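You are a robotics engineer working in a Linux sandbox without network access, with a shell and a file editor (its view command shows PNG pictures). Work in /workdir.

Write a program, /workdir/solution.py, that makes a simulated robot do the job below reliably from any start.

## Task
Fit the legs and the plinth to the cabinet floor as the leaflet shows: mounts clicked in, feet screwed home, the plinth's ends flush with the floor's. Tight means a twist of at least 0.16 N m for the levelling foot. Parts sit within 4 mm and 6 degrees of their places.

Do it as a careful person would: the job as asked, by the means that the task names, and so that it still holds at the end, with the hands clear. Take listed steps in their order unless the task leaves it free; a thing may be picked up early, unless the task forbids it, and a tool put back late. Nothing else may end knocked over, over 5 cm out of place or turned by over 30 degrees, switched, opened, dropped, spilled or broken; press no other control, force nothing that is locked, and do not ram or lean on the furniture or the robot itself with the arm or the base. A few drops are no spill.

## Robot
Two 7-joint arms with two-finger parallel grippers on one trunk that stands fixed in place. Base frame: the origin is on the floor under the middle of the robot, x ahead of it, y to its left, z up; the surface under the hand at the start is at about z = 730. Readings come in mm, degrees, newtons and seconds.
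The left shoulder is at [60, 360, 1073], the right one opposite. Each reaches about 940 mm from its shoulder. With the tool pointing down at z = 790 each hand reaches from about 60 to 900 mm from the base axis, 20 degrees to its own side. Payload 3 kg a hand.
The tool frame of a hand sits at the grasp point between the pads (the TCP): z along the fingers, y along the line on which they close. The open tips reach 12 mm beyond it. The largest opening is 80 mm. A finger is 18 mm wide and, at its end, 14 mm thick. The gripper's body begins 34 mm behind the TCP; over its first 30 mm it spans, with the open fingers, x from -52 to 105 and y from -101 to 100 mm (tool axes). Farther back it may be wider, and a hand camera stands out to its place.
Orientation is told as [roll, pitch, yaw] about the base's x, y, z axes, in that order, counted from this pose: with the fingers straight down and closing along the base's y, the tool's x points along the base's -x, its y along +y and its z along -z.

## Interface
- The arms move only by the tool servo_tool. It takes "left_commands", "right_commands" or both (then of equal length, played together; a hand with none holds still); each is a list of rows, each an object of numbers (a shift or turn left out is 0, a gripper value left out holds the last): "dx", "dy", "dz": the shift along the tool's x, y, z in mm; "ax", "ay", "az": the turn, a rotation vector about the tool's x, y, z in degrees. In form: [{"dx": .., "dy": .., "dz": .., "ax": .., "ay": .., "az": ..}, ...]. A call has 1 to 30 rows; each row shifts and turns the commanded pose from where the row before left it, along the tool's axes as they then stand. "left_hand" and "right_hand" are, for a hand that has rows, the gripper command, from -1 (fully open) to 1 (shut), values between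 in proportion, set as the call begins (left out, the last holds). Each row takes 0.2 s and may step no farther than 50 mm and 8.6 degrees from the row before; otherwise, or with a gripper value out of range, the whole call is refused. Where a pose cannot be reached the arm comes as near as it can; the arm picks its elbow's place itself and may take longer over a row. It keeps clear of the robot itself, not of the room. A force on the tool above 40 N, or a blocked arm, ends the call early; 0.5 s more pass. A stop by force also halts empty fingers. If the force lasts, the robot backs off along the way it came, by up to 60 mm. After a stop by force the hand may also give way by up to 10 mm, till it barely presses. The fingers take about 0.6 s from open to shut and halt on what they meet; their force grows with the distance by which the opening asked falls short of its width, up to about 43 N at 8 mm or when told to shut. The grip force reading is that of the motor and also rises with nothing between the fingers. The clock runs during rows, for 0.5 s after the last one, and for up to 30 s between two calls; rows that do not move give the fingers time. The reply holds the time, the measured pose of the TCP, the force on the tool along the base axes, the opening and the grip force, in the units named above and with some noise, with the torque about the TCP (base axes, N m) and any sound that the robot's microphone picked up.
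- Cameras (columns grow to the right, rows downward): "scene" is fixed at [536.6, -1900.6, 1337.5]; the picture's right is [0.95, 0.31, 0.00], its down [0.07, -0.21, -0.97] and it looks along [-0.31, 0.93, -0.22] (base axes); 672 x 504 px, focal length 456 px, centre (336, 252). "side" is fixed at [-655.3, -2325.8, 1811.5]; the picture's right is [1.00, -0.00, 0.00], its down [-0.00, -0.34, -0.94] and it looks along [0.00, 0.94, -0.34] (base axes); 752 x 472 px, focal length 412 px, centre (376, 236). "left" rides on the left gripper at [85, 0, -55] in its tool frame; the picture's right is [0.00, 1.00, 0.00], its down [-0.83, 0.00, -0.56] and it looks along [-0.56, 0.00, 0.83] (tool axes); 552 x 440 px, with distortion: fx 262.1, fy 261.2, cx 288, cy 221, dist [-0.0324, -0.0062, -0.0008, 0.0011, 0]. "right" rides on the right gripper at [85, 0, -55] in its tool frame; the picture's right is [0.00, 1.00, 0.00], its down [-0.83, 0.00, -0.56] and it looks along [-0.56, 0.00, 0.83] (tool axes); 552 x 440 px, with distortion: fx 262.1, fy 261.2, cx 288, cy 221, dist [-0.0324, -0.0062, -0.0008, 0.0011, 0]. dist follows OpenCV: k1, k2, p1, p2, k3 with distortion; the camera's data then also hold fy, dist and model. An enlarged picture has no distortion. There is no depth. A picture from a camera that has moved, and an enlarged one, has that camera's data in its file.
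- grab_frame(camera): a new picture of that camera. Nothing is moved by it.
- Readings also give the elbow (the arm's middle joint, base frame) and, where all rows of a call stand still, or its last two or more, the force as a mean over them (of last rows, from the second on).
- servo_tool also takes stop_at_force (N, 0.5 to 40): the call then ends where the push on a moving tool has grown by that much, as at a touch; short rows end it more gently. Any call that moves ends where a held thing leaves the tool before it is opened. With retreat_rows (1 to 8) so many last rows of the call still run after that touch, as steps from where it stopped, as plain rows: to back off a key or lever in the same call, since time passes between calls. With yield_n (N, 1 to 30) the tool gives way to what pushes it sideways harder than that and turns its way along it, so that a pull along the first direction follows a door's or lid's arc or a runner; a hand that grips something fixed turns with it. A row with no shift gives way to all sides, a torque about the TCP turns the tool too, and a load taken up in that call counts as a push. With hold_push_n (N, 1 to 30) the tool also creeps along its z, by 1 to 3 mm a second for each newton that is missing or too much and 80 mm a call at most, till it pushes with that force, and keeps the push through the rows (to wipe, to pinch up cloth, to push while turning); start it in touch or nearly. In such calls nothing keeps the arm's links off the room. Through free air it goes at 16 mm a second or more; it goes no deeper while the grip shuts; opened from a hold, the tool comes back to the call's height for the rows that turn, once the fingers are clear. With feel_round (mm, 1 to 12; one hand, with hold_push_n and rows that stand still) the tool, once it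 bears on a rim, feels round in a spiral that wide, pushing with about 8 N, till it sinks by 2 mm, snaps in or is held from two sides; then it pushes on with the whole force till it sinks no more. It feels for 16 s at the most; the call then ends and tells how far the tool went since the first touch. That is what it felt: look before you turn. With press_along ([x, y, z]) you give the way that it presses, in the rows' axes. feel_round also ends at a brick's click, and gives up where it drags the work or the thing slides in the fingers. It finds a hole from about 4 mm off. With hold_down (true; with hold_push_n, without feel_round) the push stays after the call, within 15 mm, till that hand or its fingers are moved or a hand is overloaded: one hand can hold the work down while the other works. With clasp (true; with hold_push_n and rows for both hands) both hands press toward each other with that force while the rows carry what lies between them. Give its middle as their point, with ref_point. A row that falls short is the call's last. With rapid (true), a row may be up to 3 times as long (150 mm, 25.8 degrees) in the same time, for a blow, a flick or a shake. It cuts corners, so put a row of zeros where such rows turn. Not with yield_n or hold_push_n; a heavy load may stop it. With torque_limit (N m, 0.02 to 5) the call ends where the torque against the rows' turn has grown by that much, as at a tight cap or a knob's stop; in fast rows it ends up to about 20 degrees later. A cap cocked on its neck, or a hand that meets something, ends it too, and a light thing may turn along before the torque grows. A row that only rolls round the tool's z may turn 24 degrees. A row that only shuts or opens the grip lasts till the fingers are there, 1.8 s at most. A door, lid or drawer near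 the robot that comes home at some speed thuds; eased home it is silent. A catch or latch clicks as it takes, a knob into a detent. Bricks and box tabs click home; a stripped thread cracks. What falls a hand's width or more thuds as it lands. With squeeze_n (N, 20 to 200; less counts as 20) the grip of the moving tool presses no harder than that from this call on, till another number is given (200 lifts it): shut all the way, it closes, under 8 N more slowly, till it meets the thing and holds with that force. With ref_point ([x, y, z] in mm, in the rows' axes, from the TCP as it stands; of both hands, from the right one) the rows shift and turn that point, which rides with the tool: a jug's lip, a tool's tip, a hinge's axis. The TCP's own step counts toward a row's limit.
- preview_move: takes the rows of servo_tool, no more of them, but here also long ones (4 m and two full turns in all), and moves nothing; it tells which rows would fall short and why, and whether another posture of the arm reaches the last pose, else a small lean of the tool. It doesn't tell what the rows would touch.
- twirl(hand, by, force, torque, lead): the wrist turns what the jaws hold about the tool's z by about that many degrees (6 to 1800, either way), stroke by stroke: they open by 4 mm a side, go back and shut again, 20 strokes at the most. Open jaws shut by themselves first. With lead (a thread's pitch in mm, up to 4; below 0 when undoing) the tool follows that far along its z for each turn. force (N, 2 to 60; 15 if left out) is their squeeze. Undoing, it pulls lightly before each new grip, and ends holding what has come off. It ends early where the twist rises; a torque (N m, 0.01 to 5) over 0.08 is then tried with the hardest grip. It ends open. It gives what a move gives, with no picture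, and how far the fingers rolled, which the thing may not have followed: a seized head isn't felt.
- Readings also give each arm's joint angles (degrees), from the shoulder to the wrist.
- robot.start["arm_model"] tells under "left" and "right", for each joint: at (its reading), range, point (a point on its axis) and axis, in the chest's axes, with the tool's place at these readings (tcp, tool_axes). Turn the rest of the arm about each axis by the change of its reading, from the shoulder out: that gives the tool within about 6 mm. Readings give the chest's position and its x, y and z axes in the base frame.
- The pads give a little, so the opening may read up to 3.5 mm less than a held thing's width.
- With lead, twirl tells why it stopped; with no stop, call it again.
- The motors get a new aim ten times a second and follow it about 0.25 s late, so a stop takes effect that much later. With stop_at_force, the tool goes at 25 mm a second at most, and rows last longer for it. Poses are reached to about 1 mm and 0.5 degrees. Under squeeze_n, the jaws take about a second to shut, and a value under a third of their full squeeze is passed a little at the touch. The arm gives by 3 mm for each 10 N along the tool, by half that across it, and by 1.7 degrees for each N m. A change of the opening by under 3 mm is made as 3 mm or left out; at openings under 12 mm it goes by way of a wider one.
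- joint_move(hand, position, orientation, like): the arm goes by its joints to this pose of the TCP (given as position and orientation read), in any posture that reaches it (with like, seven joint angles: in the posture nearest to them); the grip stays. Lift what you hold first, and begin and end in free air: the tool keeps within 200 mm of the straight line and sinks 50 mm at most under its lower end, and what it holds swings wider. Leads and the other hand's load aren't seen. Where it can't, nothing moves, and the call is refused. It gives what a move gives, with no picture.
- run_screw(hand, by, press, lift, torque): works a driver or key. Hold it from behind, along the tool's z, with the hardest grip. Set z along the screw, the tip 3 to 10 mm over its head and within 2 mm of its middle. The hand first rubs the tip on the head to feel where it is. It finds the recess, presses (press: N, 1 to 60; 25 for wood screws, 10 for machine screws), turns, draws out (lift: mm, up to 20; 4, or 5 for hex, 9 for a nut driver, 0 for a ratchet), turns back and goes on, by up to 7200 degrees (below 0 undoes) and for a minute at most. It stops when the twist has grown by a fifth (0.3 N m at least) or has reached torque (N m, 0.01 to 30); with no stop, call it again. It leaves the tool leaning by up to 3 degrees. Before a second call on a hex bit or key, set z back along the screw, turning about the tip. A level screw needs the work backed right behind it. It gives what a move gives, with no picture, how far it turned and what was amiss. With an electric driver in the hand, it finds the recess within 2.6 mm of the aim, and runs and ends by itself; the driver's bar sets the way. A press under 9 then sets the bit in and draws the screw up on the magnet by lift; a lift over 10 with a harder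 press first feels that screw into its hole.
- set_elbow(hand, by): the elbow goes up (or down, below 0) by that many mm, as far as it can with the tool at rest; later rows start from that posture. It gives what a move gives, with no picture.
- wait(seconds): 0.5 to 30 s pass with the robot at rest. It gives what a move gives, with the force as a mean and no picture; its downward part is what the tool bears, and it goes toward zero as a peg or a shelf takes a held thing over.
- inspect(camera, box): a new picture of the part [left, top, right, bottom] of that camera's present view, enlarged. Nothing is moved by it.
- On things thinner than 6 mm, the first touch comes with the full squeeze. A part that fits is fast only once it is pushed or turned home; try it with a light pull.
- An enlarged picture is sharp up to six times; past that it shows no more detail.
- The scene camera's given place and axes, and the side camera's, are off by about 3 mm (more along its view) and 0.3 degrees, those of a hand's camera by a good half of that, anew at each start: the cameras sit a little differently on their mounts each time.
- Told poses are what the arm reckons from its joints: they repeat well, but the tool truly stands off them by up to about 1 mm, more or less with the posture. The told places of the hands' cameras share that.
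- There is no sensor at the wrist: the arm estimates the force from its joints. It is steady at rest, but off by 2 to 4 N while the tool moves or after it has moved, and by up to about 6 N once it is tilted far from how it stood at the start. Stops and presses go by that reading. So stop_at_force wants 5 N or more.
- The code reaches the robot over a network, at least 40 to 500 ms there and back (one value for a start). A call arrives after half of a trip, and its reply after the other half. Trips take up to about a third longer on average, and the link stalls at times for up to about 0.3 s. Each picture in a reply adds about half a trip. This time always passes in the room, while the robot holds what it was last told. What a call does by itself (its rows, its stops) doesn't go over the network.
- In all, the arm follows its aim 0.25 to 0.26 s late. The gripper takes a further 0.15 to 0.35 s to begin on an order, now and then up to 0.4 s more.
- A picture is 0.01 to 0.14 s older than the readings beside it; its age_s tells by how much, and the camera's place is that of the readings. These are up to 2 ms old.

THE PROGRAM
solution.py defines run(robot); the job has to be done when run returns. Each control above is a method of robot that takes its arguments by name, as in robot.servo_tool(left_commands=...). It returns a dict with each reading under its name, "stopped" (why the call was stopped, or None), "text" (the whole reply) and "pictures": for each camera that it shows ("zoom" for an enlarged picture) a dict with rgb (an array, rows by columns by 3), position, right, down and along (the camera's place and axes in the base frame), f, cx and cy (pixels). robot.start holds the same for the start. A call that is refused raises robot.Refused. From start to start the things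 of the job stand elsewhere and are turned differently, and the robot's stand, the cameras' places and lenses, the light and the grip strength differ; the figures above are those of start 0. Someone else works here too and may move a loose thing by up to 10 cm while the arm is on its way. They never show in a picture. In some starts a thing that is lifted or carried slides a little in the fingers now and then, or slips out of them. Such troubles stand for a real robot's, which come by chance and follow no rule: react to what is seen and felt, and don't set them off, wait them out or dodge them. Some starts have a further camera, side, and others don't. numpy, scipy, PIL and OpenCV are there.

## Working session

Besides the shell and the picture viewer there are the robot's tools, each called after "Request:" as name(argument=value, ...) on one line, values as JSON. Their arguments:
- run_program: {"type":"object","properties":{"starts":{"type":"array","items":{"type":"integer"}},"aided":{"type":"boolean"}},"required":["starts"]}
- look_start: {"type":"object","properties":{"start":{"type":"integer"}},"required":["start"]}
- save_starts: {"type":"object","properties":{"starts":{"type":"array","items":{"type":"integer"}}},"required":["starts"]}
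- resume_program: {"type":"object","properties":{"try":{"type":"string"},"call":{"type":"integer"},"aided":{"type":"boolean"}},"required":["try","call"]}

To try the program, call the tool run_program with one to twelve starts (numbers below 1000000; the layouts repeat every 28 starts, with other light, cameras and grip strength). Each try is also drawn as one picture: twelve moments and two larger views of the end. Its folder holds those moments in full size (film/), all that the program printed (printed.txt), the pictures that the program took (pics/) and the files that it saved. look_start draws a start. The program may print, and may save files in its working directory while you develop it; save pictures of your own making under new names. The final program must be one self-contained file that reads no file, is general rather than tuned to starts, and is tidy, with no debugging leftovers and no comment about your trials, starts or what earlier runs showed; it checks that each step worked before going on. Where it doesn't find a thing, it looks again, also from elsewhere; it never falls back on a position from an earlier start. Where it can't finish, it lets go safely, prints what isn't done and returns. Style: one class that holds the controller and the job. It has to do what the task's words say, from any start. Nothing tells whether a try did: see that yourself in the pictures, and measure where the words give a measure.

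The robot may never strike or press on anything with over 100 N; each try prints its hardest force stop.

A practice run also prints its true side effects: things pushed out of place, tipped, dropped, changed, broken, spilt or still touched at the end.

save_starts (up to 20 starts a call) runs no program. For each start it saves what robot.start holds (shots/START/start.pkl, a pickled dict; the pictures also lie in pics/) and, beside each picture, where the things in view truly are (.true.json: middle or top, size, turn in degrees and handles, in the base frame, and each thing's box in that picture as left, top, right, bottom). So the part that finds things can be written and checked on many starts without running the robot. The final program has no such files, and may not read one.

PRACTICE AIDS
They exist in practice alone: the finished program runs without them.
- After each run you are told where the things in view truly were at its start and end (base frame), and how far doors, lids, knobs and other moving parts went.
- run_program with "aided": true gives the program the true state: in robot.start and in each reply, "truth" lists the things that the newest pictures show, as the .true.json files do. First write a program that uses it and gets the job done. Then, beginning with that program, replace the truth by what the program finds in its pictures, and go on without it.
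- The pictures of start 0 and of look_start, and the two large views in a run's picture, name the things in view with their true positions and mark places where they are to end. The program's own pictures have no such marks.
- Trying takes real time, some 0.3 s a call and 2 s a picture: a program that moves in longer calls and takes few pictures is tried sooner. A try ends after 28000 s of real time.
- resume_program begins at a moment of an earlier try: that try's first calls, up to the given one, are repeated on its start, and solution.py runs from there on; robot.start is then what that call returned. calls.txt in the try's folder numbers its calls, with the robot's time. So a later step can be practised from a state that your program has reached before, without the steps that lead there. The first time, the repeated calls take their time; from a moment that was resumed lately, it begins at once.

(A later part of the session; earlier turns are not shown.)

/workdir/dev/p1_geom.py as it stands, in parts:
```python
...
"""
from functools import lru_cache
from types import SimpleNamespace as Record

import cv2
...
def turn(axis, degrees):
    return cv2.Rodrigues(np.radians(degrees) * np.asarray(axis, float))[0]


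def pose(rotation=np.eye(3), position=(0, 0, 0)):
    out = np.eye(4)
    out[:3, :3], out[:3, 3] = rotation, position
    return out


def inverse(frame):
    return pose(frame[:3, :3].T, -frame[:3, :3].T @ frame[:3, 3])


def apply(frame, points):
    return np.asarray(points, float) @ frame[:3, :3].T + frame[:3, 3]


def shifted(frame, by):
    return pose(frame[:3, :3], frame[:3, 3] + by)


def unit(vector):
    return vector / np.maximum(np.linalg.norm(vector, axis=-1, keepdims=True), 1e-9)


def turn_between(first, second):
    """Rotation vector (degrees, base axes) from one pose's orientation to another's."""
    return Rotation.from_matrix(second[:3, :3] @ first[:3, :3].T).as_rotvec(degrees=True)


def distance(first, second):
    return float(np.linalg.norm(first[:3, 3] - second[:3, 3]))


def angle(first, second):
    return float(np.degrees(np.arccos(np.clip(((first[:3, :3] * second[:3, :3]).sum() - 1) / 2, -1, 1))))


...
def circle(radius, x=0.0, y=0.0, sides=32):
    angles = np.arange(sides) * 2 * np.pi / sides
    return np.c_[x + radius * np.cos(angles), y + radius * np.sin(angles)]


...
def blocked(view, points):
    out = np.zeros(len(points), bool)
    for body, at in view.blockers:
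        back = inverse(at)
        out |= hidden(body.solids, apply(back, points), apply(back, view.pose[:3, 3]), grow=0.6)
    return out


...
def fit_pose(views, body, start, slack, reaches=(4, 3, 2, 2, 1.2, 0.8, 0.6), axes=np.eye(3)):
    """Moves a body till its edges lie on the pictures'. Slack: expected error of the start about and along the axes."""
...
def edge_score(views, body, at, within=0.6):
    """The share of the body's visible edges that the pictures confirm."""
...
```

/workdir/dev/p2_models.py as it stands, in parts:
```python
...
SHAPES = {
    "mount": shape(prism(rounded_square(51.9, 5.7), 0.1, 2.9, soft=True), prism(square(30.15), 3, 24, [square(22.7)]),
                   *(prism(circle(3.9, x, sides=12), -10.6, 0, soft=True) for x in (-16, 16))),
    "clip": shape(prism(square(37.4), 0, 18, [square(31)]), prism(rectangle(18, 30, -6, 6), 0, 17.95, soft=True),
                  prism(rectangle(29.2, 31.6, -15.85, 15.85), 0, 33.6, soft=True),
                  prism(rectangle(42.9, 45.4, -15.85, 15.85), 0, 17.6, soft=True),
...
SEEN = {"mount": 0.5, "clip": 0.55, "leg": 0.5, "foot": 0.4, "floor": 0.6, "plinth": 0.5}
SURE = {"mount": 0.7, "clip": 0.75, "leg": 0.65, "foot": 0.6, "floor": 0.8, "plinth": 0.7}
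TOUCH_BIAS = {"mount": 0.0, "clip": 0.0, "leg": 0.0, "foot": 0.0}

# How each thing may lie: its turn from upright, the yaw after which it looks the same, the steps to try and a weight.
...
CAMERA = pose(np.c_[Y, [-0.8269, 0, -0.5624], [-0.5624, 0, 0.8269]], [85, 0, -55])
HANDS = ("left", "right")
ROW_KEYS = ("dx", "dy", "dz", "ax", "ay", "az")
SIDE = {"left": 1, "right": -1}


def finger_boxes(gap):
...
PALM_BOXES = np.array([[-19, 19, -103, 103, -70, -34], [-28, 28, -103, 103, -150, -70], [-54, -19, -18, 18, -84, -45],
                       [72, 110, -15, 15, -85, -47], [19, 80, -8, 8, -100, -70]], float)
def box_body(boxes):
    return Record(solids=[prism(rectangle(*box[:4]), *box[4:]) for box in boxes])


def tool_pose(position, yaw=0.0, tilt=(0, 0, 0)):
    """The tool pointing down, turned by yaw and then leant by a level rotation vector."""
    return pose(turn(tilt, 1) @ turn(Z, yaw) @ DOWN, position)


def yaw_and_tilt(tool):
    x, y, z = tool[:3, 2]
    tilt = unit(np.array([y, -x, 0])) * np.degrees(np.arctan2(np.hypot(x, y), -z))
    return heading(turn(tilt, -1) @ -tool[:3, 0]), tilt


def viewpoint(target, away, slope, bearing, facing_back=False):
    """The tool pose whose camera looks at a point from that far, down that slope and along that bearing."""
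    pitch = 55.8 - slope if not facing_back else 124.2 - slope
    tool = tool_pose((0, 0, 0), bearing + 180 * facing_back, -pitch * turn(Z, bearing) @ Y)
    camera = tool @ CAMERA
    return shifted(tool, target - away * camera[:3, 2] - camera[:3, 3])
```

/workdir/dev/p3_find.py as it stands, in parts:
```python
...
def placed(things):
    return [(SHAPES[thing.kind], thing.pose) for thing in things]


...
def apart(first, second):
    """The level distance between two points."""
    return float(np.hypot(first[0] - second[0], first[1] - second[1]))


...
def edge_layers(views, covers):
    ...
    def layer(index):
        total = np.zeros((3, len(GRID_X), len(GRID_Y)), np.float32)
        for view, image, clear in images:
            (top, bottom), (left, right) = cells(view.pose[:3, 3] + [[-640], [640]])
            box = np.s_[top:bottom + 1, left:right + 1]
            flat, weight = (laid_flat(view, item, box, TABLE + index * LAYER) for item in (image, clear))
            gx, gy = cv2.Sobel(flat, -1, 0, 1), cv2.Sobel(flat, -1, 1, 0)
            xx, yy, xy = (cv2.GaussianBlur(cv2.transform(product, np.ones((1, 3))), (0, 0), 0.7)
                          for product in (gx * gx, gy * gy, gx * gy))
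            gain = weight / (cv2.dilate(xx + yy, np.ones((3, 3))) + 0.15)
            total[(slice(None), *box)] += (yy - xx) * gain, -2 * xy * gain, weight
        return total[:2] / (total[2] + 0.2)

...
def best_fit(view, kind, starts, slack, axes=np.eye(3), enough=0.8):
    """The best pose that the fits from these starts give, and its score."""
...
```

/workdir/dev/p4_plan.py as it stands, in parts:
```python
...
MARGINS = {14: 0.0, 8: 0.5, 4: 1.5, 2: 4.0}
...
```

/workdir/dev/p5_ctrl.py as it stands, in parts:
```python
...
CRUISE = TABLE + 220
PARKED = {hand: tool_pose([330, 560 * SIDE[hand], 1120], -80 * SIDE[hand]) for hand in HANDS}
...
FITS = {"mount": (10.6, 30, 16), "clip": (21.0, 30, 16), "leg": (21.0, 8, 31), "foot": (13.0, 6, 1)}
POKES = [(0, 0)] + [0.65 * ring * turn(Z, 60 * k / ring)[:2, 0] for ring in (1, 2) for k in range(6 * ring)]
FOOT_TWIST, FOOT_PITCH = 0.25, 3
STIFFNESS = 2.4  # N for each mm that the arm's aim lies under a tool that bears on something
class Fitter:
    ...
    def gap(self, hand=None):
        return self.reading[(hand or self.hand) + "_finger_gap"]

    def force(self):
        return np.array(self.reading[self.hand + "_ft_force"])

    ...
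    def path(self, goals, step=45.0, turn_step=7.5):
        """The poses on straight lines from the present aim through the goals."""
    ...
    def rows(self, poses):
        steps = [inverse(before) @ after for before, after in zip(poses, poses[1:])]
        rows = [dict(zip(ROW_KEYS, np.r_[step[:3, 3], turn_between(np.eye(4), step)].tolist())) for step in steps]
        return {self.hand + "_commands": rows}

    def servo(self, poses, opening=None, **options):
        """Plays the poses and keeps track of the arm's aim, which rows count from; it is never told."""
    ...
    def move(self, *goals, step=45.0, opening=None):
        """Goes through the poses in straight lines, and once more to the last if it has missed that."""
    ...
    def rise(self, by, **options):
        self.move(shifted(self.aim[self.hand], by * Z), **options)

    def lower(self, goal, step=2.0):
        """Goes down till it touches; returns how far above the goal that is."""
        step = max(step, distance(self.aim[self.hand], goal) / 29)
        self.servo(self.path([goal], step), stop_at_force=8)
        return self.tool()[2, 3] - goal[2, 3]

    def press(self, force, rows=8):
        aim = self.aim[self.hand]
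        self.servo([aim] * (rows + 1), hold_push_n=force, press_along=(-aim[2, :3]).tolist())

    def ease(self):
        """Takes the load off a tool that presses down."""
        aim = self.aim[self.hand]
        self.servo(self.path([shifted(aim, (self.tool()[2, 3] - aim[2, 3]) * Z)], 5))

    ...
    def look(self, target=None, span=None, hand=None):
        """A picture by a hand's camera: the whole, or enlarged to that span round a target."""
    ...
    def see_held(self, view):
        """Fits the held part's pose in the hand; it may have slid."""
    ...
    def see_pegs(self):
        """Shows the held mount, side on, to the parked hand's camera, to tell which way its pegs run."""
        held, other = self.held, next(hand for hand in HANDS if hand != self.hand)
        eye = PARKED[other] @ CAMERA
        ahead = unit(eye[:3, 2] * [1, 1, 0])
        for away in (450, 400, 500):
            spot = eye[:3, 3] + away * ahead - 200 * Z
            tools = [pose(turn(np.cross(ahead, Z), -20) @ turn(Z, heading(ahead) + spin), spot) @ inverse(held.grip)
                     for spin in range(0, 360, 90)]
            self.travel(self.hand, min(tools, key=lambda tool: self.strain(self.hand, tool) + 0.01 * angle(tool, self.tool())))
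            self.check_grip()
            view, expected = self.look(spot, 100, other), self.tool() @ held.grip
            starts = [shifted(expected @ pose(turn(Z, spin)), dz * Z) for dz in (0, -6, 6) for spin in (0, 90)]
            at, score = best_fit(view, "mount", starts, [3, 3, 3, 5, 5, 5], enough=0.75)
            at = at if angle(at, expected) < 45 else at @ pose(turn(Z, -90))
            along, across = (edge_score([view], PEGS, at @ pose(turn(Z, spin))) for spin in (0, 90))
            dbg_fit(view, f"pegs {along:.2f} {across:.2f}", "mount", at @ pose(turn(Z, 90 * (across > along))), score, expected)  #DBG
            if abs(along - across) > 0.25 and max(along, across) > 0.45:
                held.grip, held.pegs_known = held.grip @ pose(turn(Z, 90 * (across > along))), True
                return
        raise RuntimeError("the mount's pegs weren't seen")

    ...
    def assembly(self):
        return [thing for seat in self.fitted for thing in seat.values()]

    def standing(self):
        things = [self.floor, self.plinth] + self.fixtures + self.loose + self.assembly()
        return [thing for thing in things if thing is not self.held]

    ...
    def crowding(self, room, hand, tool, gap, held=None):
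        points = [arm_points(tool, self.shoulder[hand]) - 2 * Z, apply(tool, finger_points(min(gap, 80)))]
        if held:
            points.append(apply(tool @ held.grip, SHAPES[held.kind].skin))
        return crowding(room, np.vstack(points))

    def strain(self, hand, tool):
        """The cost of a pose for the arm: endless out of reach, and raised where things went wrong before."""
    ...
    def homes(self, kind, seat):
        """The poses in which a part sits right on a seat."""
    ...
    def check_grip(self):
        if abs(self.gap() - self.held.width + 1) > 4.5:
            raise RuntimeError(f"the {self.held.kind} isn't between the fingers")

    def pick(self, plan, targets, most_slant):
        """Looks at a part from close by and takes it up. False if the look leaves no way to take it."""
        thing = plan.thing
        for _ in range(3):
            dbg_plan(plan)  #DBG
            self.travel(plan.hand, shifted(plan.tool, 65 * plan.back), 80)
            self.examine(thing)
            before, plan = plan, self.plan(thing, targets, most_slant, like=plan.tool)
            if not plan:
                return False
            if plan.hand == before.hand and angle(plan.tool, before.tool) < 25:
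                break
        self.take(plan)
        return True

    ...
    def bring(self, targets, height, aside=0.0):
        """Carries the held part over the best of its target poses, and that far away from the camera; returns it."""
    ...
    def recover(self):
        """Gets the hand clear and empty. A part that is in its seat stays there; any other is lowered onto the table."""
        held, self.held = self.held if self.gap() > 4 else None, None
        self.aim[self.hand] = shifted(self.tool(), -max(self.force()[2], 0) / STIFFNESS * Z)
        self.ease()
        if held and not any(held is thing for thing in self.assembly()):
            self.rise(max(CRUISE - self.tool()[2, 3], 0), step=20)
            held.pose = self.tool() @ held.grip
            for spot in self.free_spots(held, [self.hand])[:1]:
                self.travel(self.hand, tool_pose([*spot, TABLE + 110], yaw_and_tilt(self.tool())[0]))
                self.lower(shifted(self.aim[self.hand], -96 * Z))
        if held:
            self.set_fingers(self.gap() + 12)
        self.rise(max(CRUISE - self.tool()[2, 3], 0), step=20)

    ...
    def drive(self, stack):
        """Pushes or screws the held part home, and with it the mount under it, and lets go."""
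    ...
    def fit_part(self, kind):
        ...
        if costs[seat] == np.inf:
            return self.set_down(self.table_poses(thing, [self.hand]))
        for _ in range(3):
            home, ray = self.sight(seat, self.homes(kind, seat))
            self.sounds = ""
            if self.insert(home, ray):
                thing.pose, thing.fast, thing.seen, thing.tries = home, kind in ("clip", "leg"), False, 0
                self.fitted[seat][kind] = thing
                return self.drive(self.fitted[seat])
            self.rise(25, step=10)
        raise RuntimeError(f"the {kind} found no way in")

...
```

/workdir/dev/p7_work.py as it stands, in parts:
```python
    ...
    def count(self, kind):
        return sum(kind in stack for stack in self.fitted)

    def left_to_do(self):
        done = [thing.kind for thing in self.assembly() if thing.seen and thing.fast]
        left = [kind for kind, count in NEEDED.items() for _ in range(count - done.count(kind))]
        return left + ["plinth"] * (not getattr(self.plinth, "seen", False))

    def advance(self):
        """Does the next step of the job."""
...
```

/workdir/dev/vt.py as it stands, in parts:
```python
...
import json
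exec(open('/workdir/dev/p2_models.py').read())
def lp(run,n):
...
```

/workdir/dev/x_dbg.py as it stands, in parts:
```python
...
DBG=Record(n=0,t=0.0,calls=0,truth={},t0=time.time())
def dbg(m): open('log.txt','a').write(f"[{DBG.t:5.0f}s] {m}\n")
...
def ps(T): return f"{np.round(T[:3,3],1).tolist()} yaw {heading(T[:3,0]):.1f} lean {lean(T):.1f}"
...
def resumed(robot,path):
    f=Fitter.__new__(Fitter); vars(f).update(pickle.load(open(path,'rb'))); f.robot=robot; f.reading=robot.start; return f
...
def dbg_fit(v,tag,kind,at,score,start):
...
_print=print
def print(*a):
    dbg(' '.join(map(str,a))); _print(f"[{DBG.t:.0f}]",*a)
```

```bash
cd /workdir && cat dev/x_dbg.py dev/build.sh dev/res.sh dev/e7.py dev/e8.py dev/all.py
```

```text
import pickle,time
DBG=Record(n=0,t=0.0,calls=0,truth={},t0=time.time())
def dbg(m): open('log.txt','a').write(f"[{DBG.t:5.0f}s] {m}\n")
def dbg0(m): print(f"[{DBG.t:5.0f}s] {m}",flush=True)
def ps(T): return f"{np.round(T[:3,3],1).tolist()} yaw {heading(T[:3,0]):.1f} lean {lean(T):.1f}"
def dbg_reply(s,name,a):
    r=s.reading; DBG.t=r['time']; h=s.hand
    line=f"  {name} {h} {r[h+'_position']} F{r[h+'_ft_force']} gap {r[h+'_finger_gap']} {r.get('heard') or ''} {r['stopped'] or ''}"
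    with open('moves.txt','a') as o: o.write(f"{DBG.t:7.1f} {line} {r[h+'_orientation']} {[k for k in a if 'commands' not in k]}\n")
    if r.get('heard') or name=='twirl' or (r['stopped'] and 'stop_at_force' not in a): dbg(line[:200])
def dbg_state(s):
    d={k:v for k,v in vars(s).items() if k not in('robot','reading')}
    pickle.dump(d,open(f"state_{s.reading['time']:06.1f}.pkl",'wb'))
def resumed(robot,path):
    f=Fitter.__new__(Fitter); vars(f).update(pickle.load(open(path,'rb'))); f.robot=robot; f.reading=robot.start; return f
def dbg_things(s):
    dbg('floor '+ps(s.floor.pose)+' plinth '+ps(s.plinth.pose))
    dbg(' '.join(f"{t.kind}({middle(t)[0]:.0f},{middle(t)[1]:.0f},{middle(t)[2]:.0f}{',l%d'%lean(t.pose) if lean(t.pose)>5 else ''};{t.score:.2f})" for t in sorted(s.loose,key=lambda t:t.kind)))
def dbg_plan(p):
    y,t=yaw_and_tilt(p.tool); dbg(f"pick {p.thing.kind} {np.round(middle(p.thing)).tolist()} lean {lean(p.thing.pose):.0f} {p.hand} yaw {y:.0f} tilt {np.linalg.norm(t):.0f} z {p.tool[2,3]:.1f} cost {p.cost:.1f} real {time.time()-DBG.t0:.0f}")
def dbg_fit(v,tag,kind,at,score,start):
    DBG.n+=1
    im=(((v.rgb/255.)**0.6*255)).astype(np.uint8)[:,:,::-1].copy()
    f=match_edges(v,SHAPES[kind],at,1.0)
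    if f:
        for p,m,c in zip(project(v,f.points),f.miss,f.clarity):
            col=(0,255,0) if abs(m)<max(0.3,f.grain) and c>0.4 else (0,0,255) if c>0.4 else (255,128,0)
            cv2.circle(im,(int(p[0]*16),int(p[1]*16)),16,col,-1,cv2.LINE_AA,4)
    cv2.putText(im,f"{tag[:20]} {kind} {score:.2f}",(4,34),0,0.6,(0,255,255),2)
    cv2.imwrite(f"f{DBG.n:03d}.jpg",im)
    w=Record(**vars(v)); w.blurred={}; w.rgb=cv2.imencode('.png',v.rgb)[1]
    w.blockers=[(Record(solids=[Record(corners=q.corners,normals=q.normals,offsets=q.offsets) for q in b.solids]),T) for b,T in v.blockers]
    pickle.dump((w,tag,kind,at,score,start),open(f"f{DBG.n:03d}.pkl",'wb'))
    dbg(f"  f{DBG.n:03d} {tag} {kind} {score:.2f} d{np.round(apply(at,SHAPES[kind].middle)-apply(start,SHAPES[kind].middle),1).tolist()} r{np.round(turn_between(start,at),1).tolist()}")
_print=print
def print(*a):
    dbg(' '.join(map(str,a))); _print(f"[{DBG.t:.0f}]",*a)
#!/bin/sh
# build.sh            : debug build      build.sh final : clean build      build.sh file.py : experiment instead of p9
cd /workdir
if [ "$1" = final ]; then cat dev/p[0-9]_*.py | grep -v '#DBG' > solution.py
elif [ -n "$1" ]; then cat dev/p[0-8]_*.py dev/x_dbg.py "$1" > solution.py
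else cat dev/p[0-8]_*.py dev/x_dbg.py dev/p9_run.py > solution.py; fi
python3 -m py_compile solution.py && rm -rf __pycache__
#!/bin/sh
# res.sh run time : the state file at/after that time and the call to resume from
cd /workdir; python3 - "$1" "$2" <<'P'
import sys,glob
run,t=sys.argv[1],float(sys.argv[2])
fs=sorted(glob.glob(f'/workdir/runs/{run}/state_*.pkl'),key=lambda f:float(f.split('_')[-1][:-4]))
f=min(fs,key=lambda f:abs(float(f.split('_')[-1][:-4])-t)); ts=float(f.split('_')[-1][:-4])
calls=[l.split() for l in open(f'/workdir/runs/{run}/calls.txt')]
print(f, [c for c in calls if abs(float(c[1])-ts)<0.35])
P


def run(robot):
    f = resumed(robot, '/workdir/runs/018_start0/state_0271.3.pkl')
    def insert(home, ray):
        goal = home @ inverse(f.held.grip)
        toward = np.sign((f.shoulder[f.hand] - home[:3, 3]) * [1, 1, 0])
        u = unit(toward)
        def at(lift, off, tilt, err):
            part = pose(turn(np.cross(Z, u), tilt) @ home[:3, :3], home[:3, 3] + (21 + lift) * Z + off * toward + err)
            return part @ inverse(f.held.grip)
        def say(tag):
            p = f.tool() @ f.held.grip
            print(tag, np.round(p[:3, 3] - home[:3, 3], 2), np.round(turn_between(home, p), 1), f.force(), f.reading.get('heard') or '')
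        errs = [(0, 0), (1, 1), (-1, -1), (1, -1), (-1, 1), (0, 0)]
        for e in errs:
            e = np.r_[e, 0]
            print('err', e)
            f.move(at(14, 2, 6, e), step=10)
            f.lower(at(-3, 2, 6, e), step=1); say(' touch')
            z = (f.tool() @ f.held.grip)[2, 3] - home[2, 3] - 21
            f.servo(f.path([at(z - 1.5, 2, 6, e), at(z - 1.5, -1.5, 6, e)], 0.7) + [at(z - 1.5, -1.5, 6, e)] * 2); say(' slid')
            if e is errs[-1]: break
            last = e
            f.aim[f.hand] = at(z - 1.5, -1.5, 6, e)
            f.servo(f.path([at(z - 1.5, 0, 6, e)])); f.aim[f.hand] = at(z - 1.5, 0, 6, e)
        f.aim[f.hand] = at(z - 1.5, 0, 6, e)
        f.servo(f.path([at(z - 1.5, -1.2, 6, e), at(z - 4, -1, 3, e)], 0.7)); say(' half')
        f.aim[f.hand] = at(z - 4, -1, 3, e)
        f.servo(f.path([at(z - 9, -0.5, 0, e)], 0.7)); say(' straight')
        f.aim[f.hand] = at(z - 9, -0.5, 0, e)
        return True
    f.insert = insert
    f.advance(); f.advance()
    print(open('log.txt').read()[-700:])


ERR = np.array([1.5, 0.7, 0])
def run(robot):
    f = resumed(robot, '/workdir/runs/018_start0/state_0271.3.pkl')
    def insert(home, ray):
        goal = shifted(home, ERR) @ inverse(f.held.grip)
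        grip = f.held.grip
        tg = home[:3, 3] + 21 * Z
        f.hand = 'right'; V = viewpoint(tg, 270, 6, 90)
        f.move(shifted(V, [0, -100, 170]), shifted(V, [0, -30, 60])); f.move(V, step=10); f.hand = 'left'
        n = [0]
        def say(tag):
            p = f.tool() @ grip
            print(tag, np.round(p[:3, 3] - home[:3, 3], 2), np.round(turn_between(home, p), 1), f.force(), f.reading.get('heard') or '')
            v = f.look(tg - 8 * X, 60, 'right'); im = (255 * (v.rgb[::-1, ::-1, ::-1] / 255.) ** 0.6).astype(np.uint8).copy()
            cv2.putText(im, tag, (5, 40), 0, 0.8, (0, 0, 255), 2); cv2.imwrite(f's{n[0]}.png', im); n[0] += 1
        f.move(shifted(goal, 35 * Z), step=10); f.move(shifted(goal, 24 * Z), step=2); say('above')
        f.lower(shifted(goal, 15 * Z), step=0.5); say('touch')
        f.servo([f.aim['left']] * 10); say('wait')
        f.set_fingers(42); say('open')
        f.servo([f.aim['left']] * 15); say('wait')
        f.set_fingers(0); say('shut')
        f.press(30, 6); say('press')
        f.press(30, 10); say('press')
        raise KeyboardInterrupt
    f.insert = insert
    try: f.advance()
    except KeyboardInterrupt: pass
import glob,json,pickle,time,sys
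DEBUG=0
exec(compile("".join(open(f).read() for f in sorted(glob.glob("/workdir/dev/p[0-8]_*.py"))),"/workdir/solution.py","exec"))
sys.path.insert(0,'/workdir/dev')
from truth import things as true_things
KIND={'leg mount':'mount','plinth clip':'clip','cabinet leg':'leg','levelling foot':'foot','plinth board':'plinth'}
def true_parts(s):
    out=[]
    for t in true_things(s%28):
        k=KIND.get(t['name'])
        if k:
            R=turn(Z,t['yaw']-90*(k=='clip')+90*(k=='plinth')); c=np.array(t['centre'])
            out.append(Record(kind=k,centre=c,tilt=t['tilt'],pose=pose(R,c-R@SHAPES[k].middle),yaw=t['yaw']))
    return out
def load_view(f):
    d=json.load(open(f[:-4]+'.json')); d['rgb']=cv2.imread(f)[:,:,::-1].copy(); return make_view(d)
def survey_views(run,skip=0):
    fs=sorted(f for f in glob.glob(f'/workdir/runs/{run}/pics/*.png') if ('left' in f or 'right' in f) and '/000_' not in f)[skip:skip+8]
    out=[]
    for f in fs:
        v=load_view(f); v.hand='left' if 'left' in f else 'right'
        v.blockers=[(box_body(np.vstack([finger_boxes(80),PALM_BOXES[:1]])),v.pose@inverse(CAMERA))]
        out.append(v)
    return out
def ps(T): return f"{np.round(T[:3,3],1)} yaw {heading(T[:3,0]):.1f} lean {lean(T):.1f}"
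def sheet(ims,cols,out,sc=1):
    H=max(i.shape[0] for i in ims);W=max(i.shape[1] for i in ims); rows=(len(ims)+cols-1)//cols
    o=np.zeros((H*rows,W*cols,3),np.uint8)
    for k,i in enumerate(ims): o[k//cols*H:k//cols*H+i.shape[0],k%cols*W:k%cols*W+i.shape[1]]=i
    if sc!=1: o=cv2.resize(o,None,fx=sc,fy=sc,interpolation=cv2.INTER_AREA)
    cv2.imwrite(out,o)
def loadf(f):
    w,tag,kind,at,score,start=pickle.load(open(f,'rb')); w.rgb=cv2.imdecode(w.rgb,1); return w,tag,kind,at,score,start
```

```bash
cd /workdir && ls runs/020_start0 && cat runs/020_start0/printed.txt | head -30 && python3 dev/mt.py /tmp/m.png 4 -s 0.7 runs/020_start0/s?.png; cat dev/mt.py
```

```text
calls.txt
f001.jpg
f001.pkl
f002.jpg
f002.pkl
f003.jpg
f003.pkl
film
film.png
log.txt
moves.txt
pics
printed.txt
s0.png
s1.png
s2.png
s3.png
s4.png
s5.png
s6.png
s7.png
solution.py
[297] above [ 1.84  0.89 24.37] [-0.3  0.2  0.1] [-1.1  0.2 -0.5] 
[300] touch [ 1.84  0.89 21.87] [-0.3  0.2  0.1] [-0.4 -0.1  0.2] 
[302] wait [ 1.94  0.89 21.87] [-0.3  0.2  0.1] [-0.2 -0.3  0.1] 
[305] open [ 1.94  0.89 21.77] [-0.3  0.2  0.1] [-0.2 -0.2 -0.2] 
[308] wait [ 1.94  0.89 21.77] [-0.3  0.2  0.1] [-0.3 -0.3 -0.2] 
[311] shut [ 2.04  0.89 21.77] [-0.3  0.2  0.1] [-0.2 -0.2  0. ] 
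[313] press [ 2.34  0.62 21.77] [-0.2  0.2  0.1] [-7.2  7.1 29.2] 
[316] press [ 2.59 -0.08 21.97] [-0.2  0.  -0.2] [-6.4  5.2 28.6] 
import sys,cv2,numpy as np
# usage: mt.py out cols [-r] [-s scale] files...
a=sys.argv[1:]; out=a[0]; cols=int(a[1]); a=a[2:]; rot=False; sc=1
while a[0].startswith('-'):
    if a[0]=='-r': rot=True; a=a[1:]
    elif a[0]=='-s': sc=float(a[1]); a=a[2:]
ims=[]
for f in a:
    im=cv2.imread(f)
    if rot: im=cv2.rotate(im,cv2.ROTATE_180)
    if sc!=1: im=cv2.resize(im,None,fx=sc,fy=sc,interpolation=cv2.INTER_AREA if sc<1 else cv2.INTER_CUBIC)
    cv2.putText(im,f.split('/')[-1][:-4],(4,14),0,0.5,(0,0,255),1)
    ims.append(im)
H=max(i.shape[0] for i in ims);W=max(i.shape[1] for i in ims)
rows=(len(ims)+cols-1)//cols
o=np.zeros((H*rows,W*cols,3),np.uint8)
for k,i in enumerate(ims): o[k//cols*H:k//cols*H+i.shape[0],k%cols*W:k%cols*W+i.shape[1]]=i
cv2.imwrite(out,o)
```

View /workdir/start0/pics/000_scene.png

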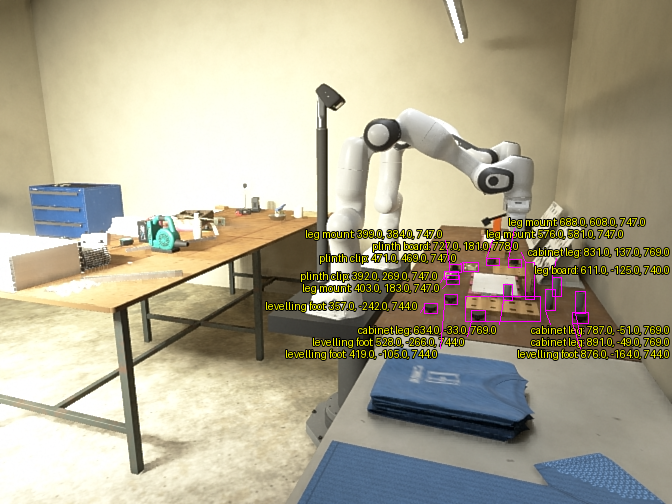

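View /tmp/m.png

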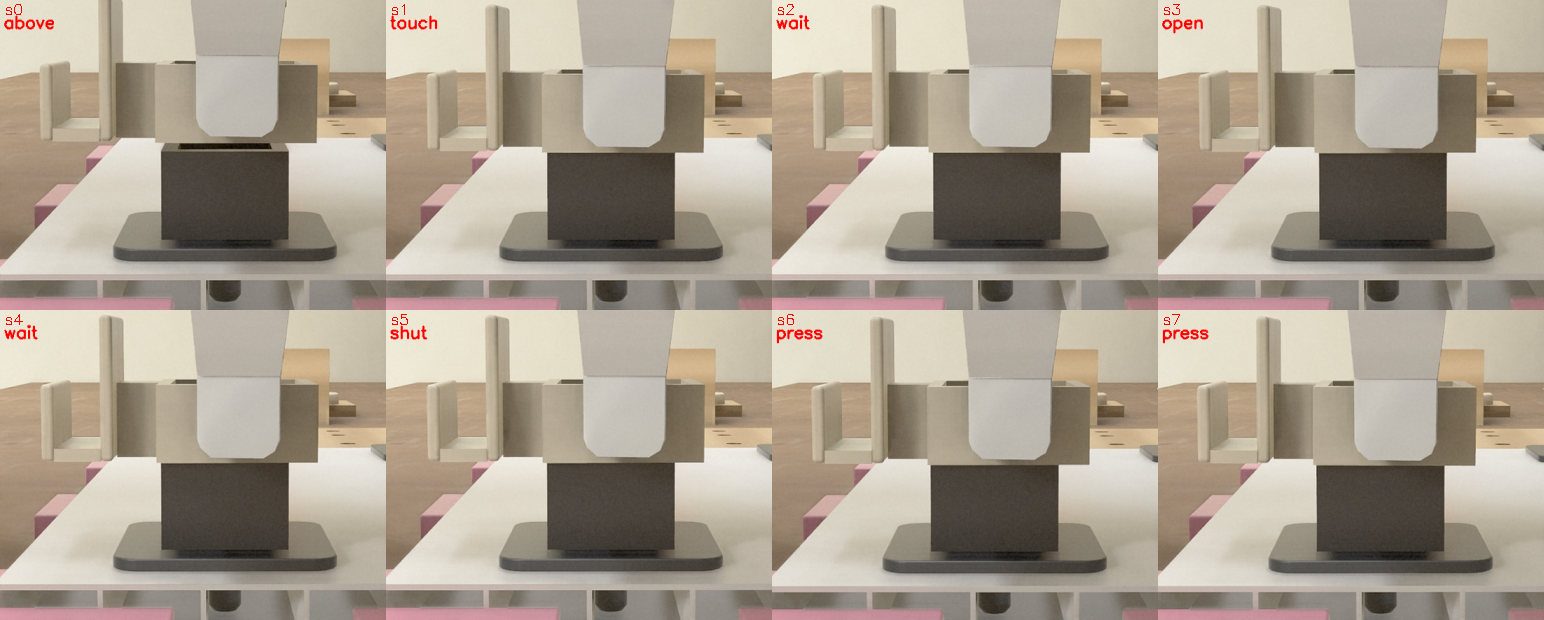

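```bash
cd /workdir && cat runs/020_start0/log.txt; cat runs/020_start0/moves.txt | cut -c1-200
```

```text
[    0s] pick clip [472.0, 468.0, 748.0] lean 0 left yaw -12 tilt 0 z 745.8 cost 2.4 real 0
[  275s]   f001 examine clip 0.93 d[-1.4, 1.0, -0.7] r[-0.1, -0.1, -0.2]
[  288s]   f002 held clip 0.85 d[-0.4, -0.8, 0.4] r[0.0, 0.0, -0.3]
[  288s]   f003 seat mount 0.90 d[1.4, -2.4, -0.8] r[-0.0, -0.1, -0.1]
[  297s] above [ 1.84  0.89 24.37] [-0.3  0.2  0.1] [-1.1  0.2 -0.5] 
[  300s] touch [ 1.84  0.89 21.87] [-0.3  0.2  0.1] [-0.4 -0.1  0.2] 
[  302s] wait [ 1.94  0.89 21.87] [-0.3  0.2  0.1] [-0.2 -0.3  0.1] 
[  305s] open [ 1.94  0.89 21.77] [-0.3  0.2  0.1] [-0.2 -0.2 -0.2] 
[  308s] wait [ 1.94  0.89 21.77] [-0.3  0.2  0.1] [-0.3 -0.3 -0.2] 
[  311s] shut [ 2.04  0.89 21.77] [-0.3  0.2  0.1] [-0.2 -0.2  0. ] 
[  313s] press [ 2.34  0.62 21.77] [-0.2  0.2  0.1] [-7.2  7.1 29.2] 
[  316s] press [ 2.59 -0.08 21.97] [-0.2  0.  -0.2] [-6.4  5.2 28.6] 
  274.9   servo_tool left [484.8, 463.8, 811.7] F[-1.4, -0.3, -0.2] gap 80.0   [0.0, 0.0, -12.3] ['left_hand']
  276.4   servo_tool left [483.8, 466.0, 809.6] F[-0.4, -1.7, -0.8] gap 51.0   [-0.1, 0.0, -12.3] ['left_hand']
  277.6   servo_tool left [484.0, 465.8, 785.6] F[-2.0, 0.0, 0.4] gap 51.0   [0.0, 0.0, -12.3] []
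  280.0   servo_tool left [483.9, 465.7, 744.9] F[-0.3, -1.4, 0.9] gap 51.0   [0.0, 0.0, -12.3] ['stop_at_force']
  282.2   servo_tool left [483.9, 465.7, 744.9] F[-0.2, -1.5, 1.0] gap 36.6   [0.0, 0.0, -12.3] ['left_hand']
  283.9   servo_tool left [483.8, 465.7, 784.7] F[0.0, -1.2, -1.3] gap 36.6   [0.0, 0.0, -12.3] []
  288.2   servo_tool left [575.8, 39.0, 830.3] F[-1.7, -0.4, -0.9] gap 36.6   [-0.2, 0.1, -0.1] []
  291.7   servo_tool right [546.5, -164.4, 897.5] F[1.2, -1.7, 3.7] gap 80.0   [0.1, -49.6, 89.9] []
  293.7   servo_tool right [546.4, -134.9, 837.5] F[0.7, -0.5, 3.4] gap 80.0   [0.0, -49.5, 89.9] []
  295.1   servo_tool left [548.9, 37.8, 808.2] F[0.0, 0.8, 0.5] gap 36.6   [-0.3, 0.1, 0.4] []
  296.9   servo_tool left [549.0, 38.4, 797.1] F[-1.1, 0.2, -0.5] gap 36.6   [-0.3, 0.2, 0.4] []
  299.9   servo_tool left [549.0, 38.4, 794.6] F[-0.4, -0.1, 0.2] gap 36.6  stopped in row 11 (left hand): the force on the tool changed by as much as was asked; the commanded pose now lies on the row
  302.4   servo_tool left [549.1, 38.4, 794.6] F[-0.2, -0.3, 0.1] gap 36.6   [-0.3, 0.2, 0.4] []
  304.8   servo_tool left [549.1, 38.4, 794.5] F[-0.2, -0.2, -0.2] gap 41.6   [-0.3, 0.2, 0.4] ['left_hand']
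  308.4   servo_tool left [549.1, 38.4, 794.5] F[-0.3, -0.3, -0.2] gap 41.6   [-0.3, 0.2, 0.4] []
  310.8   servo_tool left [549.2, 38.4, 794.5] F[-0.2, -0.2, 0.0] gap 36.6   [-0.3, 0.2, 0.4] ['left_hand']
  312.8   servo_tool left [549.5, 38.1, 794.5] F[-7.2, 7.1, 29.2] gap 36.6   [-0.2, 0.2, 0.4] ['hold_push_n', 'press_along']
  315.6   servo_tool left [549.7, 37.4, 794.7] F[-6.4, 5.2, 28.6] gap 36.6   [-0.2, 0.0, 0.1] ['hold_push_n', 'press_along']
```

```bash
cd /workdir && cat dev/truth.py | head -40; cat > /tmp/t1.py <<'E'
exec(open('/workdir/dev/all.py').read())
for s in range(28):
    th=true_things(s)
    p=[t for t in th if t['name']=='plinth board']; f=[t for t in th if 'floor' in t['name']]
    if p:
        c=np.array(p[0]['centre']); print(s,c,p[0]['yaw'],[round(apart(c,[60,y])) for y in(360,-360)], f and f[0]['centre'])
    else: print(s,'none')
E
python3 /tmp/t1.py
```

```text
import json,glob,numpy as np
def things(s):
    th={}
    for f in glob.glob(f'/workdir/shots/{s}/pics/*.true.json'):
        for t in json.load(open(f))['things']: th[(t['name'],tuple(t['centre']))]=t
    return [th[k] for k in sorted(th)]
0 [727. 181. 778.] -90.0 [691, 859] []
1 [ 817. -113.  778.] -89.0 [893, 796] []
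2 [721.  63. 778.] -93.0 [725, 785] []
3 [776. -63. 778.] -91.0 [832, 775] []
4 [717. -71. 778.] -92.0 [786, 718] [586.0, -100.0, 747.0]
5 [719. 274. 778.] -88.0 [665, 914] [586.0, 250.0, 747.0]
6 [775. -76. 778.] -94.0 [837, 769] []
7 [727. -58. 778.] -96.0 [787, 732] []
8 [762. 111. 778.] -90.0 [745, 845] []
9 [736. -21. 778.] -84.0 [776, 756] [586.0, -50.0, 747.0]
10 [716.  35. 778.] -90.0 [732, 766] []
11 [714.  23. 778.] -90.0 [736, 758] []
12 [726. -74. 778.] -89.0 [795, 725] []
13 [726. -83. 778.] -85.0 [800, 721] []
14 [785. -49. 778.] -93.0 [832, 789] []
15 [767.  58. 778.] -101.0 [769, 821] []
16 [726. 180. 778.] -83.0 [690, 857] [586.0, 150.0, 747.0]
17 [746.  57. 778.] -90.0 [750, 803] []
18 [782.  65. 778.] -96.0 [780, 838] []
19 [838. -35. 778.] -81.0 [873, 843] []
20 [718. -56. 778.] -89.0 [778, 725] [586.0, -50.0, 747.0]
21 [723.  -7. 778.] -92.0 [758, 751] [586.0, 0.0, 747.0]
22 [772. -65. 778.] -92.0 [829, 771] []
23 [762.  22. 778.] -92.0 [779, 799] []
24 [736.  33. 778.] -98.0 [751, 782] []
25 [ 741. -159.  778.] -87.0 [856, 710] []
26 [736.  48. 778.] -92.0 [745, 790] []
27 [786. -45. 778.] -92.0 [831, 791] []
```

```bash
cd /workdir && cp dev/p5_ctrl.py dev/old_p5_v2.txt && python3 - <<'E'
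import re
p='dev/p5_ctrl.py'; s=open(p).read()
def rep(a,b,cnt=1):
    global s
    assert s.count(a)>=1,a
    s=s.replace(a,b) if cnt==0 else s.replace(a,b,cnt)
def repdef(name,new):
    global s
    m=re.search(r'    def '+name+r'\(.*?(?=\n    def |\n    # -----|\Z)',s,re.S); assert m,name
    s=s[:m.start()]+new.strip('\n')+'\n'+s[m.end():]
rep('''POKES = [(0, 0)] + [0.65 * ring * turn(Z, 60 * k / ring)[:2, 0] for ring in (1, 2) for k in range(6 * ring)]\n''','')
repdef('travel','''
    def hover(self, goal):
        """Comes to a pose within a fraction of a mm. The joints stick a little, so each try comes in the same way."""
        aim = goal
        for _ in range(5):
            self.servo(self.path([pose(turn((1, 1, 1), 1.2) @ aim[:3, :3], aim[:3, 3] + [4, 4, 7]), aim, aim], 4))
            self.aim[self.hand] = aim
            miss, twist = (goal - self.tool())[:3, 3], turn_between(self.tool(), goal)
            dbg(f"  hover miss {np.round(miss, 2)} {np.round(twist, 2)}")  #DBG
            if np.hypot(*miss[:2]) < 0.18 and np.abs(twist).max() < 0.3:
                break
            aim = pose(turn(twist, 1) @ aim[:3, :3], aim[:3, 3] + miss)
        self.aim[self.hand] = self.tool()

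    def travel(self, hand, goal, opening=None):
        """Takes a hand to a pose, after parking the other."""
        other = OTHER[hand]
        if distance(self.aim[other], PARKED[other]) > 30:
            self.go_over(other, PARKED[other], 80)
        self.go_over(hand, goal, opening)

    def go_over(self, hand, goal, opening=None):
        """Makes a hand the working one and takes it up, over everything and down to a pose."""
        self.hand, start = hand, self.aim[hand]
        if distance(start, goal) < 25 and angle(start, goal) < 20:
            return self.move(goal, opening=opening)
        room, held = self.floor and self.room(), self.held if self.held and self.held.hand == hand else None
        for height, depth in ((CRUISE, None), (CRUISE, 470), (CRUISE + 110, None), (CRUISE + 110, 470)):
            route = [shifted(end, max(height - end[2, 3], 0) * Z) for end in (start, goal)]
            if depth:
                route[1:1] = [tool_pose([depth, *end[1:3, 3]], yaw_and_tilt(end)[0]) for end in route]
            poses = self.path(route, 30)[len(self.path(route[:1], 30)):]
            if room and any(self.crowding(room, hand, tool, 80, held) > MARGINS[8] for tool in poses):
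                dbg("  route crowded")  #DBG
                continue
            poses = self.path(route + [goal], 150, 25)
            text = self.robot.preview_move(**self.rows(poses[:31]))["text"]
            if "short" not in text:
                return self.move(*route, goal, opening=opening)
            dbg(f"  route {ps(goal)} {text[:300]}")  #DBG
        self.setbacks.append(goal)
        raise RuntimeError("no free way for the hand")
''')
rep('''held, other = self.held, next(hand for hand in HANDS if hand != self.hand)''','''held, other = self.held, OTHER[self.hand]''')
repdef('sight','''
    def support(self, seat):
        """The thing that takes the held part on this seat."""
        stack = self.fitted[seat]
        return {"mount": self.floor, "foot": stack.get("leg")}.get(self.held.kind, stack.get("mount"))

    def see_support(self, view, under):
        """Fits the pose of the thing under the held part."""
        view.blockers += [(SHAPES[self.held.kind], self.tool() @ self.held.grip)]
        view.blockers += placed(thing for thing in self.assembly() if thing is not under)
        starts = [shifted(under.pose, [dx, dy, 0]) for dx, dy in ((0, 0), (4, 0), (-4, 0), (0, 4), (0, -4))]
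        slack = [0.05, 0.05, 0.3, 3, 3, 3] if under is self.floor else [0.3, 0.3, 0.5, 3, 3, 3]
        at, score = best_fit(view, under.kind, starts, slack, enough=SURE[under.kind])
        dbg_fit(view, "seat", under.kind, at, score, under.pose)  #DBG
        return at, score

    def sight(self, seat):
        """Sees the held part and its seat in one picture, so that the camera's errors cancel.

        Returns the part's home and the line of sight, along which that is least sure.
        """
        held, under = self.held, self.support(seat)
        for _ in range(3):
            home = self.bring(self.homes(held.kind, seat), FITS[held.kind][0] + 35, 30)
            rim = home[:3, 3] + (21 * Z if under.kind == "mount" else 0)
            part = apply(self.tool() @ held.grip, SHAPES[held.kind].middle * (held.kind != "leg"))
            view, grip = self.look((rim + part) / 2, 125), held.grip
            self.see_held(view)
            if distance(grip, held.grip) < 6 and angle(grip, held.grip) < 7:
                break
        at, score = self.see_support(view, under)
        if score < SEEN[under.kind]:
            raise RuntimeError(f"the seat for a {held.kind} wasn't seen")
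        return shifted(home, apply(at @ inverse(under.pose), rim) - rim), unit(rim - view.pose[:3, 3])

    def side_viewpoints(self, target, ray, under):
        """Poses from which the idle hand sees a point from low down and across a line of sight, the best first."""
        other, room, options = OTHER[self.hand], self.room(), []
        blockers = placed(thing for thing in self.standing() if thing is not under and thing is not self.floor)
        blockers.append((box_body(PALM_BOXES), self.tool()))
        points = target + np.c_[np.tile(circle(18, sides=6), (2, 1)), np.repeat([-8, 8], 6)]
        for slope, bearing, away in product((10, 17, 25), range(0, 360, 15), (320, 390)):
            tool, toward = viewpoint(target, away, slope, bearing), turn(Z, bearing) @ X
            aslant = abs(toward @ unit(ray * [1, 1, 0]))
            if aslant < 0.72 and toward[1] * SIDE[self.hand] > -0.3 and self.strain(other, tool) < np.inf:
                covered = blocked(Record(pose=tool @ CAMERA, blockers=blockers), points).mean()
                options.append((self.strain(other, tool) + 10 * covered + 3 * aslant + slope / 20 + away / 200
                                - toward[1] * SIDE[self.hand], tool))
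        options.sort(key=lambda option: option[0])
        return (tool for _, tool in options if self.crowding(room, other, tool, 80) == 0)

    def side_correction(self, seat, ray):
        """How far the hovering part has to go along a line of sight, as the idle hand sees it from the side, or None."""
        held, under, hand = self.held, self.support(seat), self.hand
        expected, ahead = self.tool() @ held.grip, unit(ray * [1, 1, 0])
        centre = self.homes(held.kind, seat)[0][:3, 3]
        rim = centre + (21 * Z if under.kind == "mount" else 0)
        for tool in islice(self.side_viewpoints(rim, ray, under), 0, 12, 4):
            try:
                self.go_over(OTHER[hand], tool, 80)
            finally:
                self.hand = hand
            view = self.look(rim, 75, OTHER[hand])
            part = fit_pose([view], SHAPES[held.kind], expected, [0.3, 0.3, 0.3, 2, 2, 2], (5, 4, 3, 2, 1.2, 0.8, 0.6))
            dbg_fit(view, "side", held.kind, part, edge_score([view], SHAPES[held.kind], part), expected)  #DBG
            if edge_score([view], SHAPES[held.kind], part) > SEEN[held.kind]:
                at, score = self.see_support(view, under)
                across = unit(np.cross(Z, rim - view.pose[:3, 3]))
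                if score > SEEN[under.kind]:
                    return (apply(at @ inverse(under.pose), rim) - part[:3, 3]) @ across / (ahead @ across) * ahead
            self.setbacks.append(tool)
        return None
''')
repdef('insert','''
    def insert(self, seat, carefully):
        """Lowers the held part into its seat and returns its home; None if it lands on the rim."""
        kind = self.held.kind
        rim, push, _ = FITS[kind]
        home, ray = self.sight(seat)
        goal = shifted(home @ inverse(self.held.grip), (rim + 5) * Z)
        self.move(shifted(goal, 9 * Z), step=10)
        self.hover(goal)
        correction = self.side_correction(seat, ray) if carefully else None
        dbg(f"correction {correction} ray {np.round(ray, 2)}")  #DBG
        if correction is not None and np.linalg.norm(correction) < 6:
            home = shifted(home, correction + (self.tool() - goal)[:3, 3] @ unit(correction) * unit(correction))
            self.hover(shifted(home @ inverse(self.held.grip), (rim + 5) * Z))
        self.sounds, bottom = "", shifted(self.aim[self.hand], -(rim + 9) * Z)
        for _ in range(2):
            height = self.lower(bottom, 1) - 4
            if height < rim + 3:
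                break
        self.check_grip()
        dbg(f"touch at {height:.2f} (rim {rim}) {np.round((self.tool() @ self.held.grip - home)[:3, 3], 2)}")  #DBG
        if height < rim - 3:
            return home
        self.press(min(push, 25), 10)
        dbg(f"press {np.round((self.tool() @ self.held.grip - home)[:3, 3], 2)} {self.force()}")  #DBG
        if self.tool()[2, 3] - bottom[2, 3] - 4 < min(height, rim) - 4:
            return home
        self.ease()
        self.rise(20, step=5)
        return None
''')
rep('''        for _ in range(3):
            home, ray = self.sight(seat, self.homes(kind, seat))
            self.sounds = ""
            if self.insert(home, ray):
''','''        for attempt in range(4):
            home = self.insert(seat, carefully=kind == "clip" or attempt > 0)
            if home is not None:
''')
rep('''                return self.drive(self.fitted[seat])
            self.rise(25, step=10)
''','''                return self.drive(self.fitted[seat])
''')
rep('''        held, self.held = self.held if self.gap() > 4 else None, None
''','''        self.hand = self.held.hand if self.held else self.hand
        held, self.held = self.held if self.gap() > 4 else None, None
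''')
open(p,'w').write(s)
p='dev/p2_models.py'; s=open(p).read()
rep('''TOUCH_BIAS = {"mount": 0.0, "clip": 0.0, "leg": 0.0, "foot": 0.0}\n''','')
rep('''SIDE = {"left": 1, "right": -1}\n''','''SIDE = {"left": 1, "right": -1}\nOTHER = {"left": "right", "right": "left"}\n''')
open(p,'w').write(s)
p='dev/p1_geom.py'; s=open(p).read()
rep('from functools import lru_cache\n','from functools import lru_cache\nfrom itertools import islice, product\n')
open(p,'w').write(s)
p='dev/p3_find.py'; s=open(p).read()
rep('cv2.transform(product, ','cv2.transform(item, ');rep('for product in (gx','for item in (gx')
open(p,'w').write(s)
E
cat > dev/e9.py <<'E'


def run(robot):
    t = robot.start['time']
    f = resumed(robot, '/workdir/runs/018_start0/state_0271.3.pkl' if t < 400 else '/workdir/runs/018_start25/state_0677.9.pkl')
    try:
        while f.left_to_do()[0] == 'clip':
            f.advance()
    finally:
        _print(open('log.txt').read()[-5000:])
E
dev/build.sh dev/e9.py
```

```text
(no output)
```

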